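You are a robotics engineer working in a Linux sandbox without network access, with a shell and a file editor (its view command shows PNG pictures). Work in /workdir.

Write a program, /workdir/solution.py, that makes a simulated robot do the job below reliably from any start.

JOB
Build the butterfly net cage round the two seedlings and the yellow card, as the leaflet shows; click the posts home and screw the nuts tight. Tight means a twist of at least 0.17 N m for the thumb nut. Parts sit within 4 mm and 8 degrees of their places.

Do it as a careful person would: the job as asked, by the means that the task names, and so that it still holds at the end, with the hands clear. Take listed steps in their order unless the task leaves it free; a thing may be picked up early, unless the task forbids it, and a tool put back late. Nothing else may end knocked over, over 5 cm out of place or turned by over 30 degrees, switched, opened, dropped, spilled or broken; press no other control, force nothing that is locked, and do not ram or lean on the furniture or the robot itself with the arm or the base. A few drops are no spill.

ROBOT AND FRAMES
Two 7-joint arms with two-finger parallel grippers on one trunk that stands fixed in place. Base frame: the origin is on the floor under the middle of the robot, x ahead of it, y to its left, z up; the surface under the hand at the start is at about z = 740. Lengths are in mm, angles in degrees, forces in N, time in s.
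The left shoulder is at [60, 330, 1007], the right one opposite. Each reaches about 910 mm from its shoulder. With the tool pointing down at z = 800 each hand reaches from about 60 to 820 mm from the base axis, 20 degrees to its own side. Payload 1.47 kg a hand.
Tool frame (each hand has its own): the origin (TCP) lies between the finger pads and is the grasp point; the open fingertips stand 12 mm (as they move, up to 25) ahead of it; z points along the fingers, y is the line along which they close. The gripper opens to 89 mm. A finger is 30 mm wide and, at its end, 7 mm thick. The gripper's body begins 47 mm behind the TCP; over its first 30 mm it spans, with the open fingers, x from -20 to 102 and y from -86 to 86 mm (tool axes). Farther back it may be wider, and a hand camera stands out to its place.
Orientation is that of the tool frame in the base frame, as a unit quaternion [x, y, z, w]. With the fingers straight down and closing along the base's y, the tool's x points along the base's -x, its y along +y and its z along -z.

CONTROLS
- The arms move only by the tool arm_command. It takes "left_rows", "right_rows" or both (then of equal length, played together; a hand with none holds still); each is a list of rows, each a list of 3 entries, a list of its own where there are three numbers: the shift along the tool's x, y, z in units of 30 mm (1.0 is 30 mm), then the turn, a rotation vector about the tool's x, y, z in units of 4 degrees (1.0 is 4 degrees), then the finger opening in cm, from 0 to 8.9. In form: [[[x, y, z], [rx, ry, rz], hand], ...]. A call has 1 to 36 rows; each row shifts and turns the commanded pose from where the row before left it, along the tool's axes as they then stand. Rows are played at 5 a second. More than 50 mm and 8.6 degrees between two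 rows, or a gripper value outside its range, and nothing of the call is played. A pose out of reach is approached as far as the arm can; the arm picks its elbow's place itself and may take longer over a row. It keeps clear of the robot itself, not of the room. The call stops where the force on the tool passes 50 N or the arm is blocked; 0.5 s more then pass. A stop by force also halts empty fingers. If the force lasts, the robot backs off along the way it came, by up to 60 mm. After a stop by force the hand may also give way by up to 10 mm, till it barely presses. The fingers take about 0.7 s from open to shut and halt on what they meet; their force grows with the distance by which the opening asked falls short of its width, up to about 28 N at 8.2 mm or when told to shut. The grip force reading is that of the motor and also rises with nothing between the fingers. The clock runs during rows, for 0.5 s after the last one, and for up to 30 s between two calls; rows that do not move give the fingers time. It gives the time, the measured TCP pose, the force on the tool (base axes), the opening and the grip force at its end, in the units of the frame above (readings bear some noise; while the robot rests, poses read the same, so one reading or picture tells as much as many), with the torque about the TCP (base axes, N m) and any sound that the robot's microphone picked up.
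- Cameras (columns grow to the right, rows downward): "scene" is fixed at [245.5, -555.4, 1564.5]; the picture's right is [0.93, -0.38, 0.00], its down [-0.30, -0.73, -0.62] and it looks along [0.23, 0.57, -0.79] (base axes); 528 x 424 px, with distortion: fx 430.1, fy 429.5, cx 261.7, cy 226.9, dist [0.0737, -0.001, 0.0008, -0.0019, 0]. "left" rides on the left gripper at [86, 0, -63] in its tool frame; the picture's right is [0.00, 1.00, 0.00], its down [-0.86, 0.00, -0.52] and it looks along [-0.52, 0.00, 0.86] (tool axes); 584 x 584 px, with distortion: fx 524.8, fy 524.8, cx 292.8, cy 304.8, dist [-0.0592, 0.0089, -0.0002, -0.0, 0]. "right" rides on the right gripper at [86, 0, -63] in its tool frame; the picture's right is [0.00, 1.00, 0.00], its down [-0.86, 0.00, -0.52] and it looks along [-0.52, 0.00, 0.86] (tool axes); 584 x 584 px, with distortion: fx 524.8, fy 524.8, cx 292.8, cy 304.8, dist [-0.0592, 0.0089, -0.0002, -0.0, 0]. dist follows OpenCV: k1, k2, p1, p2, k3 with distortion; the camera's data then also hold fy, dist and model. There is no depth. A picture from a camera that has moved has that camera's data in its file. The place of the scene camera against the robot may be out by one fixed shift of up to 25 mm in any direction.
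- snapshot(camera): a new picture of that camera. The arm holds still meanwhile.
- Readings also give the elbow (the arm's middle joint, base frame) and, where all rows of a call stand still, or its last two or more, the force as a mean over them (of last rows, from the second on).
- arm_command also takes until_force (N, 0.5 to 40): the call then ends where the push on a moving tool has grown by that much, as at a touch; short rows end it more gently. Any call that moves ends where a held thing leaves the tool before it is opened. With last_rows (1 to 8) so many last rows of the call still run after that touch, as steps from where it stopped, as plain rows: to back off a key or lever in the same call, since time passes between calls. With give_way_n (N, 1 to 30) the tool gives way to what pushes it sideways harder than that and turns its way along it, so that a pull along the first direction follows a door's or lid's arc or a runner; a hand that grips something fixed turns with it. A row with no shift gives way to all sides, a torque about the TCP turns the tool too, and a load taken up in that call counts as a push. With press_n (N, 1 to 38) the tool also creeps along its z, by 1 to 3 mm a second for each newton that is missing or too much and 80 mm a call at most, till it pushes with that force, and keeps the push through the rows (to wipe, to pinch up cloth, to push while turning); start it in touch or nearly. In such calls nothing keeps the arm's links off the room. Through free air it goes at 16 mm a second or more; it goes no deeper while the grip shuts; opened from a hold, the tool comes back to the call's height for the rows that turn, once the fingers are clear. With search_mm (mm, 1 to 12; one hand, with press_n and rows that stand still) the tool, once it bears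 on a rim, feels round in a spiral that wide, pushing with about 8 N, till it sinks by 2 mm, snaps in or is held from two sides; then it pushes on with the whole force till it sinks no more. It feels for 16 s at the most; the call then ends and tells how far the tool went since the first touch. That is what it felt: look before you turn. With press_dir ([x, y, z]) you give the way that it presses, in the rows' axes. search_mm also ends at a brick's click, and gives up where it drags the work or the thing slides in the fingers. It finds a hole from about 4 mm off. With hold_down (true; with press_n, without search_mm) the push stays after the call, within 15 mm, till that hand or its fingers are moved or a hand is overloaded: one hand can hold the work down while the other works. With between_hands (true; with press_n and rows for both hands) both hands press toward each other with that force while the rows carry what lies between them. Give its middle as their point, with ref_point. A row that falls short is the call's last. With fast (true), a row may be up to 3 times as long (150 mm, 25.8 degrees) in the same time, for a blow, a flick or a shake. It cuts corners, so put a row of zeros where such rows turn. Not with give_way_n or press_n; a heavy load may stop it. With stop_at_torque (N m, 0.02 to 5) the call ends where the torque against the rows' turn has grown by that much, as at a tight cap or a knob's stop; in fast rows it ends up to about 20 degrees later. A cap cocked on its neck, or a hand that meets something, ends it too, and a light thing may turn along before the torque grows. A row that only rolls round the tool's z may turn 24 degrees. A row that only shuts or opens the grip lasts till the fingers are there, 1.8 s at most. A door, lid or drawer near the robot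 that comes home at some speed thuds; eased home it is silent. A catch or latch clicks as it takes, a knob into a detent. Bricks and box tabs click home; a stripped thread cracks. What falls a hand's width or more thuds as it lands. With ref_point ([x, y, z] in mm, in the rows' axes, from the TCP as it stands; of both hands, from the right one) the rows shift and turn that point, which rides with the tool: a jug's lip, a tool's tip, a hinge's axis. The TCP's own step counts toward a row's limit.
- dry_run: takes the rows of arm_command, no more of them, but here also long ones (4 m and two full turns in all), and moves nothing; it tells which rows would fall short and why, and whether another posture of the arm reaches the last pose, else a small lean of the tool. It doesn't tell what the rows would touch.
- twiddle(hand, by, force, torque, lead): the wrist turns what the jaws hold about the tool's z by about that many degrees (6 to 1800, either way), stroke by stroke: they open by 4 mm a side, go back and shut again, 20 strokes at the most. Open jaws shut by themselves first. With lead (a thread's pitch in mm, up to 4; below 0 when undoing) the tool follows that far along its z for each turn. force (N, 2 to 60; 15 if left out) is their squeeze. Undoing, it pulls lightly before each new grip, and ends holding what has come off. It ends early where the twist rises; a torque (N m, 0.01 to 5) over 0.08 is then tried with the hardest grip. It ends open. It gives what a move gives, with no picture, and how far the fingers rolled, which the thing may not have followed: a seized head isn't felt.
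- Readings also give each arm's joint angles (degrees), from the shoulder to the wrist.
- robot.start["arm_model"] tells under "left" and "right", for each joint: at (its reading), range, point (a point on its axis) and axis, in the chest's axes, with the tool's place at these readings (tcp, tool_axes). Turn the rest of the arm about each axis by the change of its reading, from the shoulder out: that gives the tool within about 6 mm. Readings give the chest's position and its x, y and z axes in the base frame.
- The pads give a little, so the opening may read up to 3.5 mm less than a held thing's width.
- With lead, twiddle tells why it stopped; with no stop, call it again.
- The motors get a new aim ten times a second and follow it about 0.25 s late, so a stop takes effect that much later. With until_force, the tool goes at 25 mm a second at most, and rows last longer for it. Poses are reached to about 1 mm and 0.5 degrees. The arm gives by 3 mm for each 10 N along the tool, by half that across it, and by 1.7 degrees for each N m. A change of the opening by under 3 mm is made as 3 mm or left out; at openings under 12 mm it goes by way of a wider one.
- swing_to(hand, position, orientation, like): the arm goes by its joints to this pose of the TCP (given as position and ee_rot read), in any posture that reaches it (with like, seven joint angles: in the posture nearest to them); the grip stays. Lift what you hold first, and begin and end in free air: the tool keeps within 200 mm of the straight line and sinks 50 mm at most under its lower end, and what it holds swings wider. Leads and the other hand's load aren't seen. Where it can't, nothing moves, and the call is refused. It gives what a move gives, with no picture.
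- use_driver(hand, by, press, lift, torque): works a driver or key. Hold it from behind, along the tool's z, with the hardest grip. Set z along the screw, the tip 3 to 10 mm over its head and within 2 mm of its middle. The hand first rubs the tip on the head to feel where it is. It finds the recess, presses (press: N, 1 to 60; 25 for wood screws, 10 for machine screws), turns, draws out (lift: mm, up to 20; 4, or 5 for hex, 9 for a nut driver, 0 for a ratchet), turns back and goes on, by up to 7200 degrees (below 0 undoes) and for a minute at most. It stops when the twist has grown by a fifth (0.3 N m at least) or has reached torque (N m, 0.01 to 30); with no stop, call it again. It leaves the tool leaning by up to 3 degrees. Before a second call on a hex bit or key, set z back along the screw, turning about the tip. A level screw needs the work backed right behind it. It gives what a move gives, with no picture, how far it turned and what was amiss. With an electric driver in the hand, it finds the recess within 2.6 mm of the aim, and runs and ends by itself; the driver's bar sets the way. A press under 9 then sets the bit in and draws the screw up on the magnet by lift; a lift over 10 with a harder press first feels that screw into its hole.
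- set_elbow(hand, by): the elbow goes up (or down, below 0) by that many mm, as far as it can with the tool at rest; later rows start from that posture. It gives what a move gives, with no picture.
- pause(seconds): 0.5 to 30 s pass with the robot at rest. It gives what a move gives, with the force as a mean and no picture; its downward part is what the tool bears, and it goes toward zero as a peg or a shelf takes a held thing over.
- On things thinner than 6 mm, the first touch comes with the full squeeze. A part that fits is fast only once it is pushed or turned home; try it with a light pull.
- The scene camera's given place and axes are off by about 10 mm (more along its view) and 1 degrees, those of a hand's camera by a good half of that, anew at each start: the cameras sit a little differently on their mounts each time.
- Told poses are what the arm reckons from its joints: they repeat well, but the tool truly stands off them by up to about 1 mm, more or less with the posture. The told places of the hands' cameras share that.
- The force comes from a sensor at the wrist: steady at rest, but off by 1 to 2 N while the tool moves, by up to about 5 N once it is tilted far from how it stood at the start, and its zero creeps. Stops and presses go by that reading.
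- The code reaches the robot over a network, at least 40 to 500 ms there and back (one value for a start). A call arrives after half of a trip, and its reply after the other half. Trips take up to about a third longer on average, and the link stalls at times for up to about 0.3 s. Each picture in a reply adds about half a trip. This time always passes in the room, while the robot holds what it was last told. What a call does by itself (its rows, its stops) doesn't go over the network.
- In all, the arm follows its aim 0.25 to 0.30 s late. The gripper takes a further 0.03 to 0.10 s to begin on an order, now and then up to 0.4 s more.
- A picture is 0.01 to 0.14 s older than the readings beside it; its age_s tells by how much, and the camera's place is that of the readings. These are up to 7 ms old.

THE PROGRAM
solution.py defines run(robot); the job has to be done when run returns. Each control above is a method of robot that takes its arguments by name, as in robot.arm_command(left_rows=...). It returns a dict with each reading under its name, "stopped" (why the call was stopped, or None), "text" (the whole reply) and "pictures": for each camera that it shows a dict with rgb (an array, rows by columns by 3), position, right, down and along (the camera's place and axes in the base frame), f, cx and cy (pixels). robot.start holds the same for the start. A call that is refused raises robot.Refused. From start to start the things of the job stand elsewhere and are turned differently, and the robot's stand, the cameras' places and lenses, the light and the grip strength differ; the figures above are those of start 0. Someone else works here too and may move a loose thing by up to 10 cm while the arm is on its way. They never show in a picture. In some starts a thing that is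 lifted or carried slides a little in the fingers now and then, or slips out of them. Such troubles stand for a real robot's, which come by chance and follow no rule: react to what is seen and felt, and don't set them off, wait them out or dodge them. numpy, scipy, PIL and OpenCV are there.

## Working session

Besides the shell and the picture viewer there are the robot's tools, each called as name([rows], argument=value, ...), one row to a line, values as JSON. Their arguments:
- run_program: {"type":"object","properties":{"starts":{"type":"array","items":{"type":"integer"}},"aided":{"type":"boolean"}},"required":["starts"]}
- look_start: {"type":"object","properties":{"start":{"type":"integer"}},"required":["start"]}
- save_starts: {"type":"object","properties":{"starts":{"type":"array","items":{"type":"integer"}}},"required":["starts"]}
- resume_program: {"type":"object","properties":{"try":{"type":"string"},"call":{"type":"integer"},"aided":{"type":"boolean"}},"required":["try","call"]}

Start 0 reads:
t: 0.0
left_position: [442.8, 134.2, 1060.3]
left_ee_rot: [0.0, 1.0, 0.0, 0.0]
left_force: [0.0, 0.1, 0.0]
left_moment: [-0.01, 0.01, 0.0]
left_grip_width: 88.8
left_grip_force: 0.1
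left_joint angles: [57.2, -10.9, -27.2, 111.9, -5.1, 77.9, -148.5]
left_elbow: [74.9, 351.1, 1304.0]
right_position: [396.4, -238.5, 1062.5]
right_ee_rot: [-0.001, 1.0, 0.0, 0.0]
right_force: [0.0, 0.0, 0.0]
right_moment: [0.0, -0.01, 0.0]
right_grip_width: 88.8
right_grip_force: 0.0
right_joint angles: [75.6, -39.3, -43.2, 124.2, -25.8, 86.9, -139.0]
right_elbow: [56.0, -489.9, 1258.0]
chest position: [0.1, 0.1, 1007.3]
chest axes: [[1.0, 0.0004, 0.0], [-0.0004, 1.0, 0.0], [0.0, 0.0, 1.0]]
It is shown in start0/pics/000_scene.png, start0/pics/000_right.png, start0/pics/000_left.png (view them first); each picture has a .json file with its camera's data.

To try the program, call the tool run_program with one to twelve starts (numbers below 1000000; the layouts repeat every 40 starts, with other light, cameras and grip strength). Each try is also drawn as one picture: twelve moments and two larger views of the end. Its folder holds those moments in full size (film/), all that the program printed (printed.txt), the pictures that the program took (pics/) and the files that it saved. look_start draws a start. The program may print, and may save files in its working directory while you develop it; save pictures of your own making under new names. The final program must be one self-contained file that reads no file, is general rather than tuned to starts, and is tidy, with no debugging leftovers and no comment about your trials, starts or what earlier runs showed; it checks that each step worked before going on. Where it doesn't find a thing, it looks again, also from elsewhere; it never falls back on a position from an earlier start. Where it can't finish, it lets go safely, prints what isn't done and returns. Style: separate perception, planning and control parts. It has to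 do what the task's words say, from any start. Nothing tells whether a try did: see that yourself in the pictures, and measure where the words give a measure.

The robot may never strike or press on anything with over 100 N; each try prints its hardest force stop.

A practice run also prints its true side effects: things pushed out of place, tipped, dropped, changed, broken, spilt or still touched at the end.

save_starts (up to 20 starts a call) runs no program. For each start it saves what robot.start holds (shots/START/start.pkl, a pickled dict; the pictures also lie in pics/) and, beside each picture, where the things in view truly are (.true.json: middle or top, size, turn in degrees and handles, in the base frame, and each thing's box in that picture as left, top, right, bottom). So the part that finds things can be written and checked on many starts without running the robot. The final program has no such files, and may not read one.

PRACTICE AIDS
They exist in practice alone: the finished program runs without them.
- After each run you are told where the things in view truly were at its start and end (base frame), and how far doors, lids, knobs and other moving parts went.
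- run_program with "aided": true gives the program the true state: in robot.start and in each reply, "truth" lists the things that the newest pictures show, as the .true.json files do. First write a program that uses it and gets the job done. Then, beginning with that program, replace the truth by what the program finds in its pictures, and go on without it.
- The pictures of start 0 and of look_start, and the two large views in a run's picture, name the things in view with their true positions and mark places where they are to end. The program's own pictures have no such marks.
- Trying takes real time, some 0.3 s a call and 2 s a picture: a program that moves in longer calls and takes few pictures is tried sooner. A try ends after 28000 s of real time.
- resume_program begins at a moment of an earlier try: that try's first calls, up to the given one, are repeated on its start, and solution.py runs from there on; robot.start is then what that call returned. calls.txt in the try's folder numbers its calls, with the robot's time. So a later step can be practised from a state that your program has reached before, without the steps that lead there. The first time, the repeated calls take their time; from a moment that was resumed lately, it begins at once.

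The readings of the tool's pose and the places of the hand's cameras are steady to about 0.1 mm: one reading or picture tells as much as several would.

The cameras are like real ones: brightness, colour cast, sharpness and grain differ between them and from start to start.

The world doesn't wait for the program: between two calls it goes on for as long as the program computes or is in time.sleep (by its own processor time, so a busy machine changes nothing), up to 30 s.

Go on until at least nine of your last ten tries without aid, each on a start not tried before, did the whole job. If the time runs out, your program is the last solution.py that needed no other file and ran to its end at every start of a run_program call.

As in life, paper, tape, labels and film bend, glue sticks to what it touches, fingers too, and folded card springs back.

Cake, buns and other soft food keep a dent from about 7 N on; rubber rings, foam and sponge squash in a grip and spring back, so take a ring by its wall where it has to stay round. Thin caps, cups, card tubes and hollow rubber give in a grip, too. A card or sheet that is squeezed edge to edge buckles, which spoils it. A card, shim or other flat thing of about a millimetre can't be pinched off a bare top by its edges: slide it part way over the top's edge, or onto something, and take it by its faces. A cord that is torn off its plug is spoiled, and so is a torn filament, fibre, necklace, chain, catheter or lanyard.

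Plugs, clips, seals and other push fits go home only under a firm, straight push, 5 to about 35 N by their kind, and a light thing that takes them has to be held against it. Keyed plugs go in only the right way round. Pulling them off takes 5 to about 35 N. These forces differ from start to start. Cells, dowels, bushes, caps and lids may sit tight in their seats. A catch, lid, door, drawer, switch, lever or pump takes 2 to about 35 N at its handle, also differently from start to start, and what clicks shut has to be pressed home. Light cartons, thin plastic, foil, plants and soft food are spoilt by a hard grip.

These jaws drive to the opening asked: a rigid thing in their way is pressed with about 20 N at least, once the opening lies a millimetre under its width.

```bash
cd /workdir; ls -laR . | head -50; nproc; free -g; python3 -c "import cv2, numpy, scipy; print(cv2.__version__, numpy.__version__, scipy.__version__)"; cat start0/pics/*.json
```

```text
.:
total 16
drwxr-xr-x  4 agent agent 4096 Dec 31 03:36 .
drwxr-xr-x 22 root  root  4096 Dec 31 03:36 ..
drwxr-xr-x  2 agent agent 4096 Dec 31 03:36 pics
drwxr-xr-x  3 agent agent 4096 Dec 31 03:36 start0

./pics:
total 8
drwxr-xr-x 2 agent agent 4096 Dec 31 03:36 .
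drwxr-xr-x 4 agent agent 4096 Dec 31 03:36 ..

./start0:
total 12
drwxr-xr-x 3 agent agent 4096 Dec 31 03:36 .
drwxr-xr-x 4 agent agent 4096 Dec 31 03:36 ..
drwxr-xr-x 2 agent agent 4096 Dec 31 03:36 pics

./start0/pics:
total 1236
drwxr-xr-x 2 agent agent   4096 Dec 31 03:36 .
drwxr-xr-x 3 agent agent   4096 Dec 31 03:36 ..
-rw-r--r-- 1 agent agent    270 Jan  1  1970 000_left.json
-rw-r--r-- 1 agent agent 479984 Jan  1  1970 000_left.png
-rw-r--r-- 1 agent agent    269 Jan  1  1970 000_right.json
-rw-r--r-- 1 agent agent 445944 Jan  1  1970 000_right.png
-rw-r--r-- 1 agent agent    274 Jan  1  1970 000_scene.json
-rw-r--r-- 1 agent agent 315079 Jan  1  1970 000_scene.png
2
               total        used        free      shared  buff/cache   available
Mem:               3           0           3           0           0           3
Swap:              0           0           0
4.12.0 2.3.5 1.16.1
{"position": [357.0, 133.8, 1123.9], "right": [-0.0005, 1.0, 0.0002], "down": [0.8569, 0.0003, 0.5155], "along": [0.5155, 0.0004, -0.8569], "f": 524.8, "cx": 292.8, "cy": 304.8, "fy": 524.8, "dist": [-0.0592, 0.0089, -0.0002, -0.0, 0], "model": "radial", "age_s": 0.046}{"position": [309.9, -239.0, 1125.3], "right": [-0.0015, 1.0, -0.0], "down": [0.8562, 0.0012, 0.5168], "along": [0.5168, 0.0007, -0.8562], "f": 524.8, "cx": 292.8, "cy": 304.8, "fy": 524.8, "dist": [-0.0592, 0.0089, -0.0002, -0.0, 0], "model": "radial", "age_s": 0.024}{"position": [245.5, -555.4, 1564.5], "right": [0.9269, -0.3752, 0.0], "down": [-0.2956, -0.7303, -0.6158], "along": [0.2311, 0.5708, -0.7879], "f": 430.1, "cx": 261.7, "cy": 226.9, "fy": 429.5, "dist": [0.0737, -0.001, 0.0008, -0.0019, 0], "model": "radial", "age_s": 0.12}
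```

View /workdir/start0/pics/000_scene.png

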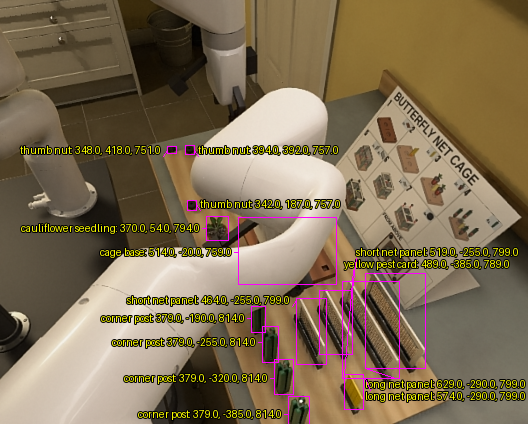

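View /workdir/start0/pics/000_right.png

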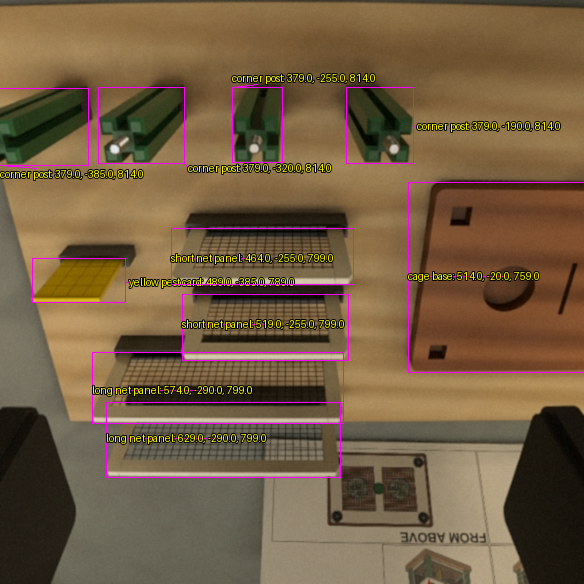

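View /workdir/start0/pics/000_left.png

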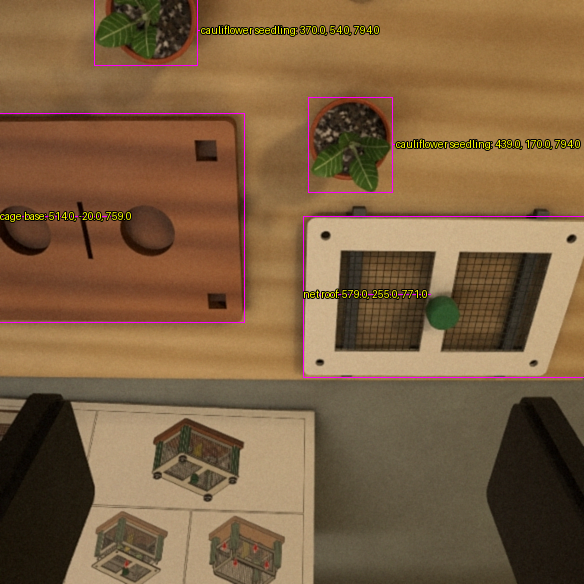

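save_starts(starts=[0,1,2,3,4,5,6,7,8,9,10,11,12,13,14,15,16,17,18,19])

```text
shots/0: start.pkl, pics/000_scene.true.json, pics/000_right.true.json, pics/000_left.true.json
shots/1: start.pkl, pics/000_scene.true.json, pics/000_right.true.json, pics/000_left.true.json
shots/2: start.pkl, pics/000_scene.true.json, pics/000_right.true.json, pics/000_left.true.json
shots/3: start.pkl, pics/000_scene.true.json, pics/000_right.true.json, pics/000_left.true.json
shots/4: start.pkl, pics/000_scene.true.json, pics/000_right.true.json, pics/000_left.true.json
shots/5: start.pkl, pics/000_scene.true.json, pics/000_right.true.json, pics/000_left.true.json
shots/6: start.pkl, pics/000_scene.true.json, pics/000_right.true.json, pics/000_left.true.json
shots/7: start.pkl, pics/000_scene.true.json, pics/000_right.true.json, pics/000_left.true.json
shots/8: start.pkl, pics/000_scene.true.json, pics/000_right.true.json, pics/000_left.true.json
shots/9: start.pkl, pics/000_scene.true.json, pics/000_right.true.json, pics/000_left.true.json
shots/10: start.pkl, pics/000_scene.true.json, pics/000_right.true.json, pics/000_left.true.json
shots/11: start.pkl, pics/000_scene.true.json, pics/000_right.true.json, pics/000_left.true.json
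shots/12: start.pkl, pics/000_scene.true.json, pics/000_right.true.json, pics/000_left.true.json
shots/13: start.pkl, pics/000_scene.true.json, pics/000_right.true.json, pics/000_left.true.json
shots/14: start.pkl, pics/000_scene.true.json, pics/000_right.true.json, pics/000_left.true.json
shots/15: start.pkl, pics/000_scene.true.json, pics/000_right.true.json, pics/000_left.true.json
shots/16: start.pkl, pics/000_scene.true.json, pics/000_right.true.json, pics/000_left.true.json
shots/17: start.pkl, pics/000_scene.true.json, pics/000_right.true.json, pics/000_left.true.json
shots/18: start.pkl, pics/000_scene.true.json, pics/000_right.true.json, pics/000_left.true.json
shots/19: start.pkl, pics/000_scene.true.json, pics/000_right.true.json, pics/000_left.true.json
```

look_start(start=1)

```text
t: 0.0
left_position: [453.0, 250.1, 1082.0]
left_ee_rot: [0.0, 1.0, 0.001, 0.0]
left_force: [0.1, 0.1, 0.0]
left_moment: [-0.02, 0.01, 0.0]
left_grip_width: 88.8
left_grip_force: 0.1
left_joint angles: [64.6, -22.1, -43.2, 113.2, -15.1, 83.6, -154.7]
left_elbow: [60.1, 413.0, 1292.9]
right_position: [565.2, -264.3, 998.4]
right_ee_rot: [0.0, 1.0, 0.0, 0.001]
right_force: [0.0, 0.0, 0.0]
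right_moment: [0.0, 0.0, 0.0]
right_grip_width: 88.8
right_grip_force: 0.0
right_joint angles: [117.2, -38.8, -89.0, 101.6, -39.4, 81.5, -144.7]
right_elbow: [190.0, -469.2, 1236.1]
chest position: [0.0, -0.1, 1007.0]
chest axes: [[1.0, 0.0004, 0.0], [-0.0004, 1.0, 0.0], [0.0, 0.0, 1.0]]
pictures: runs/002_start1/pics/000_scene.png, runs/002_start1/pics/000_right.png, runs/002_start1/pics/000_left.png
```

save_starts(starts=[20,21,22,23,24,25,26,27,28,29,30,31,32,33,34,35,36,37,38,39])

```text
shots/20: start.pkl, pics/000_scene.true.json, pics/000_right.true.json, pics/000_left.true.json
shots/21: start.pkl, pics/000_scene.true.json, pics/000_right.true.json, pics/000_left.true.json
shots/22: start.pkl, pics/000_scene.true.json, pics/000_right.true.json, pics/000_left.true.json
shots/23: start.pkl, pics/000_scene.true.json, pics/000_right.true.json, pics/000_left.true.json
shots/24: start.pkl, pics/000_scene.true.json, pics/000_right.true.json, pics/000_left.true.json
shots/25: start.pkl, pics/000_scene.true.json, pics/000_right.true.json, pics/000_left.true.json
shots/26: start.pkl, pics/000_scene.true.json, pics/000_right.true.json, pics/000_left.true.json
shots/27: start.pkl, pics/000_scene.true.json, pics/000_right.true.json, pics/000_left.true.json
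shots/28: start.pkl, pics/000_scene.true.json, pics/000_right.true.json, pics/000_left.true.json
shots/29: start.pkl, pics/000_scene.true.json, pics/000_right.true.json, pics/000_left.true.json
shots/30: start.pkl, pics/000_scene.true.json, pics/000_right.true.json, pics/000_left.true.json
shots/31: start.pkl, pics/000_scene.true.json, pics/000_right.true.json, pics/000_left.true.json
shots/32: start.pkl, pics/000_scene.true.json, pics/000_right.true.json, pics/000_left.true.json
shots/33: start.pkl, pics/000_scene.true.json, pics/000_right.true.json, pics/000_left.true.json
shots/34: start.pkl, pics/000_scene.true.json, pics/000_right.true.json, pics/000_left.true.json
shots/35: start.pkl, pics/000_scene.true.json, pics/000_right.true.json, pics/000_left.true.json
shots/36: start.pkl, pics/000_scene.true.json, pics/000_right.true.json, pics/000_left.true.json
shots/37: start.pkl, pics/000_scene.true.json, pics/000_right.true.json, pics/000_left.true.json
shots/38: start.pkl, pics/000_scene.true.json, pics/000_right.true.json, pics/000_left.true.json
shots/39: start.pkl, pics/000_scene.true.json, pics/000_right.true.json, pics/000_left.true.json
```

```bash
cd /workdir; cat shots/0/pics/000_scene.true.json; echo; cat shots/0/pics/000_left.true.json; echo;  cat shots/0/pics/000_right.true.json; python3 -c "
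import pickle
s=pickle.load(open('shots/0/start.pkl','rb'))
for k,v in s.items():
    if k=='pictures':
        for c,p in v.items(): print(c,{a:(b if a!='rgb' else b.shape) for a,b in p.items()})
    else: print(k,':',v)
"
```

```text
{"time_s": 0.0, "things": [{"name": "yellow pest card", "centre": [489.0, -385.0, 789.0], "size": [45.0, 3.0, 78.0], "yaw": -90.0, "tilt": 0, "foot_top_z": [750.0, 828.0], "box": [344, 374, 363, 409]}, {"name": "cauliflower seedling", "centre": [439.0, 170.0, 794.0], "size": [51.0, 50.0, 88.0], "yaw": -90.0, "tilt": 0, "foot_top_z": [750.0, 838.0]}, {"name": "cauliflower seedling", "centre": [370.0, 54.0, 794.0], "size": [51.0, 50.0, 88.0], "yaw": 178.0, "tilt": 0, "foot_top_z": [750.0, 838.0], "box": [206, 216, 228, 240]}, {"name": "long net panel", "centre": [629.0, -290.0, 799.0], "size": [178.0, 4.0, 99.0], "yaw": -90.0, "tilt": 0, "foot_top_z": [750.0, 849.0], "box": [365, 273, 425, 368]}, {"name": "long net panel", "centre": [574.0, -290.0, 799.0], "size": [178.0, 4.0, 99.0], "yaw": -90.0, "tilt": 0, "foot_top_z": [750.0, 849.0], "box": [342, 281, 399, 378]}, {"name": "short net panel", "centre": [519.0, -255.0, 799.0], "size": [108.0, 4.0, 99.0], "yaw": -90.0, "tilt": 0, "foot_top_z": [750.0, 849.0], "box": [319, 290, 352, 354]}, {"name": "short net panel", "centre": [464.0, -255.0, 799.0], "size": [108.0, 4.0, 99.0], "yaw": -90.0, "tilt": 0, "foot_top_z": [750.0, 849.0], "box": [296, 298, 326, 364]}, {"name": "net roof", "centre": [579.0, 255.0, 771.0], "size": [218.0, 148.0, 25.0], "yaw": -90.0, "tilt": 0, "foot_top_z": [758.0, 783.0]}, {"name": "corner post", "centre": [379.0, -190.0, 814.0], "size": [22.0, 22.0, 127.0], "yaw": -90.0, "tilt": 0, "foot_top_z": [751.0, 878.0], "box": [251, 306, 265, 332]}, {"name": "corner post",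 "centre": [379.0, -255.0, 814.0], "size": [22.0, 22.0, 127.0], "yaw": -90.0, "tilt": 0, "foot_top_z": [751.0, 878.0], "box": [262, 326, 278, 362]}, {"name": "corner post", "centre": [379.0, -320.0, 814.0], "size": [22.0, 22.0, 127.0], "yaw": -90.0, "tilt": 0, "foot_top_z": [751.0, 878.0], "box": [274, 359, 293, 394]}, {"name": "corner post", "centre": [379.0, -385.0, 814.0], "size": [22.0, 22.0, 127.0], "yaw": -90.0, "tilt": 0, "foot_top_z": [751.0, 878.0], "box": [288, 396, 309, 429]}, {"name": "thumb nut", "centre": [348.0, 418.0, 751.0], "size": [25.0, 25.0, 15.0], "yaw": -13.0, "tilt": 56, "foot_top_z": [734.0, 769.0], "box": [167, 146, 176, 153]}, {"name": "thumb nut", "centre": [394.0, 392.0, 757.0], "size": [25.0, 25.0, 15.0], "yaw": -23.0, "tilt": 0, "foot_top_z": [750.0, 765.0], "box": [185, 145, 194, 154]}, {"name": "thumb nut", "centre": [342.0, 187.0, 757.0], "size": [25.0, 25.0, 15.0], "yaw": 1.0, "tilt": 0, "foot_top_z": [750.0, 765.0], "box": [187, 200, 196, 210]}, {"name": "cage base", "centre": [514.0, -20.0, 759.0], "size": [230.0, 160.0, 18.0], "yaw": -90.0, "tilt": 0, "foot_top_z": [750.0, 768.0], "box": [238, 217, 336, 284]}]}
{"time_s": 0.0, "things": [{"name": "yellow pest card", "centre": [489.0, -385.0, 789.0], "size": [45.0, 3.0, 78.0], "yaw": -90.0, "tilt": 0, "foot_top_z": [750.0, 828.0]}, {"name": "cauliflower seedling", "centre": [439.0, 170.0, 794.0], "size": [51.0, 50.0, 88.0], "yaw": -90.0, "tilt": 0, "foot_top_z": [750.0, 838.0], "box": [308, 97, 392, 192]}, {"name": "cauliflower seedling", "centre": [370.0, 54.0, 794.0], "size": [51.0, 50.0, 88.0], "yaw": 178.0, "tilt": 0, "foot_top_z": [750.0, 838.0], "box": [94, -5, 197, 65]}, {"name": "long net panel", "centre": [629.0, -290.0, 799.0], "size": [178.0, 4.0, 99.0], "yaw": -90.0, "tilt":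 0, "foot_top_z": [750.0, 849.0]}, {"name": "long net panel", "centre": [574.0, -290.0, 799.0], "size": [178.0, 4.0, 99.0], "yaw": -90.0, "tilt": 0, "foot_top_z": [750.0, 849.0]}, {"name": "short net panel", "centre": [519.0, -255.0, 799.0], "size": [108.0, 4.0, 99.0], "yaw": -90.0, "tilt": 0, "foot_top_z": [750.0, 849.0]}, {"name": "short net panel", "centre": [464.0, -255.0, 799.0], "size": [108.0, 4.0, 99.0], "yaw": -90.0, "tilt": 0, "foot_top_z": [750.0, 849.0]}, {"name": "net roof", "centre": [579.0, 255.0, 771.0], "size": [218.0, 148.0, 25.0], "yaw": -90.0, "tilt": 0, "foot_top_z": [758.0, 783.0], "box": [303, 216, 592, 377]}, {"name": "corner post", "centre": [379.0, -190.0, 814.0], "size": [22.0, 22.0, 127.0], "yaw": -90.0, "tilt": 0, "foot_top_z": [751.0, 878.0]}, {"name": "corner post", "centre": [379.0, -255.0, 814.0], "size": [22.0, 22.0, 127.0], "yaw": -90.0, "tilt": 0, "foot_top_z": [751.0, 878.0]}, {"name": "corner post", "centre": [379.0, -320.0, 814.0], "size": [22.0, 22.0, 127.0], "yaw": -90.0, "tilt": 0, "foot_top_z": [751.0, 878.0]}, {"name": "corner post", "centre": [379.0, -385.0, 814.0], "size": [22.0, 22.0, 127.0], "yaw": -90.0, "tilt": 0, "foot_top_z": [751.0, 878.0]}, {"name": "thumb nut", "centre": [348.0, 418.0, 751.0], "size": [25.0, 25.0, 15.0], "yaw": -13.0, "tilt": 56, "foot_top_z": [734.0, 769.0]}, {"name": "thumb nut", "centre": [394.0, 392.0, 757.0], "size": [25.0, 25.0, 15.0], "yaw": -23.0, "tilt": 0, "foot_top_z": [750.0, 765.0]}, {"name": "thumb nut", "centre": [342.0, 187.0, 757.0], "size": [25.0, 25.0, 15.0], "yaw": 1.0, "tilt": 0, "foot_top_z": [750.0, 765.0]}, {"name": "cage base", "centre": [514.0, -20.0, 759.0], "size": [230.0, 160.0, 18.0], "yaw": -90.0, "tilt": 0, "foot_top_z": [750.0, 768.0], "box": [-17, 113, 244, 322]}]}
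{"time_s": 0.0, "things": [{"name": "yellow pest card", "centre": [489.0, -385.0, 789.0], "size": [45.0, 3.0, 78.0], "yaw": -90.0, "tilt": 0, "foot_top_z": [750.0, 828.0], "box": [32, 258, 125, 302]}, {"name": "cauliflower seedling", "centre": [439.0, 170.0, 794.0], "size": [51.0, 50.0, 88.0], "yaw": -90.0, "tilt": 0, "foot_top_z": [750.0, 838.0]}, {"name": "cauliflower seedling", "centre": [370.0, 54.0, 794.0], "size": [51.0, 50.0, 88.0], "yaw": 178.0, "tilt": 0, "foot_top_z": [750.0, 838.0]}, {"name": "long net panel", "centre": [629.0, -290.0, 799.0], "size": [178.0, 4.0, 99.0], "yaw": -90.0, "tilt": 0, "foot_top_z": [750.0, 849.0], "box": [106, 402, 340, 477]}, {"name": "long net panel", "centre": [574.0, -290.0, 799.0], "size": [178.0, 4.0, 99.0], "yaw": -90.0, "tilt": 0, "foot_top_z": [750.0, 849.0], "box": [92, 352, 343, 423]}, {"name": "short net panel", "centre": [519.0, -255.0, 799.0], "size": [108.0, 4.0, 99.0], "yaw": -90.0, "tilt": 0, "foot_top_z": [750.0, 849.0], "box": [182, 294, 348, 360]}, {"name": "short net panel", "centre": [464.0, -255.0, 799.0], "size": [108.0, 4.0, 99.0], "yaw": -90.0, "tilt": 0, "foot_top_z": [750.0, 849.0], "box": [171, 228, 353, 284]}, {"name": "net roof", "centre": [579.0, 255.0, 771.0], "size": [218.0, 148.0, 25.0], "yaw": -90.0, "tilt": 0, "foot_top_z": [758.0, 783.0]}, {"name": "corner post", "centre": [379.0, -190.0, 814.0], "size": [22.0, 22.0, 127.0], "yaw": -90.0, "tilt": 0, "foot_top_z": [751.0, 878.0], "box": [346, 87, 413, 163]}, {"name": "corner post", "centre": [379.0, -255.0, 814.0], "size": [22.0, 22.0, 127.0], "yaw": -90.0, "tilt": 0, "foot_top_z": [751.0, 878.0], "box": [232, 87, 282, 162]}, {"name": "corner post", "centre": [379.0, -320.0, 814.0], "size": [22.0, 22.0, 127.0], "yaw": -90.0, "tilt": 0, "foot_top_z":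 [751.0, 878.0], "box": [98, 87, 184, 163]}, {"name": "corner post", "centre": [379.0, -385.0, 814.0], "size": [22.0, 22.0, 127.0], "yaw": -90.0, "tilt": 0, "foot_top_z": [751.0, 878.0], "box": [-16, 88, 88, 165]}, {"name": "thumb nut", "centre": [348.0, 418.0, 751.0], "size": [25.0, 25.0, 15.0], "yaw": -13.0, "tilt": 56, "foot_top_z": [734.0, 769.0]}, {"name": "thumb nut", "centre": [394.0, 392.0, 757.0], "size": [25.0, 25.0, 15.0], "yaw": -23.0, "tilt": 0, "foot_top_z": [750.0, 765.0]}, {"name": "thumb nut", "centre": [342.0, 187.0, 757.0], "size": [25.0, 25.0, 15.0], "yaw": 1.0, "tilt": 0, "foot_top_z": [750.0, 765.0]}, {"name": "cage base", "centre": [514.0, -20.0, 759.0], "size": [230.0, 160.0, 18.0], "yaw": -90.0, "tilt": 0, "foot_top_z": [750.0, 768.0], "box": [408, 182, 603, 372]}]}stopped : None
text : t: 0.0
left_position: [442.8, 134.2, 1060.3]
left_ee_rot: [0.0, 1.0, 0.0, 0.0]
left_force: [0.0, 0.1, 0.0]
left_moment: [-0.01, 0.01, 0.0]
left_grip_width: 88.8
left_grip_force: 0.1
left_joint angles: [57.2, -10.9, -27.2, 111.9, -5.1, 77.9, -148.5]
left_elbow: [74.9, 351.1, 1304.0]
right_position: [396.4, -238.5, 1062.5]
right_ee_rot: [-0.001, 1.0, 0.0, 0.0]
right_force: [0.0, 0.0, 0.0]
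right_moment: [0.0, -0.01, 0.0]
right_grip_width: 88.8
right_grip_force: 0.0
right_joint angles: [75.6, -39.3, -43.2, 124.2, -25.8, 86.9, -139.0]
right_elbow: [56.0, -489.9, 1258.0]
chest position: [0.1, 0.1, 1007.3]
chest axes: [[1.0, 0.0004, 0.0], [-0.0004, 1.0, 0.0], [0.0, 0.0, 1.0]]
t : 0.0
left_position : [442.8, 134.2, 1060.3]
left_ee_rot : [0.0, 1.0, 0.0, 0.0]
left_force : [0.0, 0.1, 0.0]
left_moment : [-0.01, 0.01, 0.0]
left_grip_width : 88.8
left_grip_force : 0.1
left_joint angles : [57.2, -10.9, -27.2, 111.9, -5.1, 77.9, -148.5]
left_elbow : [74.9, 351.1, 1304.0]
right_position : [396.4, -238.5, 1062.5]
right_ee_rot : [-0.001, 1.0, 0.0, 0.0]
right_force : [0.0, 0.0, 0.0]
right_moment : [0.0, -0.01, 0.0]
right_grip_width : 88.8
right_grip_force : 0.0
right_joint angles : [75.6, -39.3, -43.2, 124.2, -25.8, 86.9, -139.0]
right_elbow : [56.0, -489.9, 1258.0]
chest position : [0.1, 0.1, 1007.3]
chest axes : [[1.0, 0.0004, 0.0], [-0.0004, 1.0, 0.0], [0.0, 0.0, 1.0]]
scene {'position': array([ 245.5, -555.4, 1564.5]), 'right': array([ 0.9269, -0.3752,  0.    ]), 'down': array([-0.2956, -0.7303, -0.6158]), 'along': array([ 0.2311,  0.5708, -0.7879]), 'f': 430.1, 'cx': 261.7, 'cy': 226.9, 'fy': 429.5, 'dist': array([ 0.0737, -0.001 ,  0.0008, -0.0019,  0.    ]), 'model': 'radial', 'age_s': 0.12, 'rgb': (424, 528, 3)}
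right {'position': array([ 309.9, -239. , 1125.3]), 'right': array([-0.0015,  1.    , -0.    ]), 'down': array([0.8562, 0.0012, 0.5168]), 'along': array([ 5.168e-01,  7.000e-04, -8.562e-01]), 'f': 524.8, 'cx': 292.8, 'cy': 304.8, 'fy': 524.8, 'dist': array([-0.0592,  0.0089, -0.0002, -0.    ,  0.    ]), 'model': 'radial', 'age_s': 0.024, 'rgb': (584, 584, 3)}
left {'position': array([ 357. ,  133.8, 1123.9]), 'right': array([-5.e-04,  1.e+00,  2.e-04]), 'down': array([8.569e-01, 3.000e-04, 5.155e-01]), 'along': array([ 5.155e-01,  4.000e-04, -8.569e-01]), 'f': 524.8, 'cx': 292.8, 'cy': 304.8, 'fy': 524.8, 'dist': array([-0.0592,  0.0089, -0.0002, -0.    ,  0.    ]), 'model': 'radial', 'age_s': 0.046, 'rgb': (584, 584, 3)}
arm_model : {'left': {'at': [57.16, -10.88, -27.19, 111.86, -5.06, 77.92, -148.55], 'range': [[-175.0, 175.0], [-116.0, 118.0], [-175.0, 175.0], [-3.0, 181.0], [-175.0, 175.0], [-95.0, 178.0], [-175.0, 175.0]], 'point': [[60.0, 330.0, 0.0], [60.0, 330.0, 0.0], [30.0, 376.5, 287.7], [75.0, 351.0, 296.5], [378.1, 173.6, 300.2], [378.1, 173.6, 300.2], [442.9, 134.0, 203.1]], 'axis': [[0.0, 0.0, -1.0], [0.8402, 0.5422, 0.0], [0.1024, -0.1586, -0.982], [0.504, 0.8594, -0.0863], [-0.8341, 0.5102, 0.2098], [0.5218, 0.853, 0.0], [0.0005, -0.0003, 1.0]], 'slides': [False, False, False, False, False, False, False], 'tcp': [442.8, 134.0, 53.3], 'tool_axes': [[-1.0, 0.0001, 0.0005], [0.0001, 1.0, 0.0003], [-0.0005, 0.0003, -1.0]]}, 'right': {'at': [75.56, -39.27, -43.21, 124.21, -25.76, 86.9, -139.02], 'range': [[-175.0, 175.0], [-116.0, 118.0], [-175.0, 175.0], [-3.0, 181.0], [-175.0, 175.0], [-95.0, 178.0], [-175.0, 175.0]], 'point': [[60.0, -330.0, 0.0], [60.0, -330.0, 0.0], [13.7, -509.6, 226.8], [55.9, -489.9, 251.0], [338.9, -288.4, 302.4], [338.9, -288.4, 302.4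], [396.3, -238.5, 205.4]], 'axis': [[0.0, 0.0, 1.0], [-0.9684, 0.2494, 0.0], [-0.1579, -0.613, 0.7741], [-0.5736, 0.6951, 0.4334], [0.7535, 0.6553, -0.0537], [-0.6562, 0.7546, -0.0006], [0.0007, -0.0002, -1.0]], 'slides': [False, False, False, False, False, False, False], 'tcp': [396.4, -238.6, 55.6], 'tool_axes': [[-1.0, -0.0006, -0.0007], [-0.0006, 1.0, -0.0002], [0.0007, -0.0002, -1.0]]}}
```

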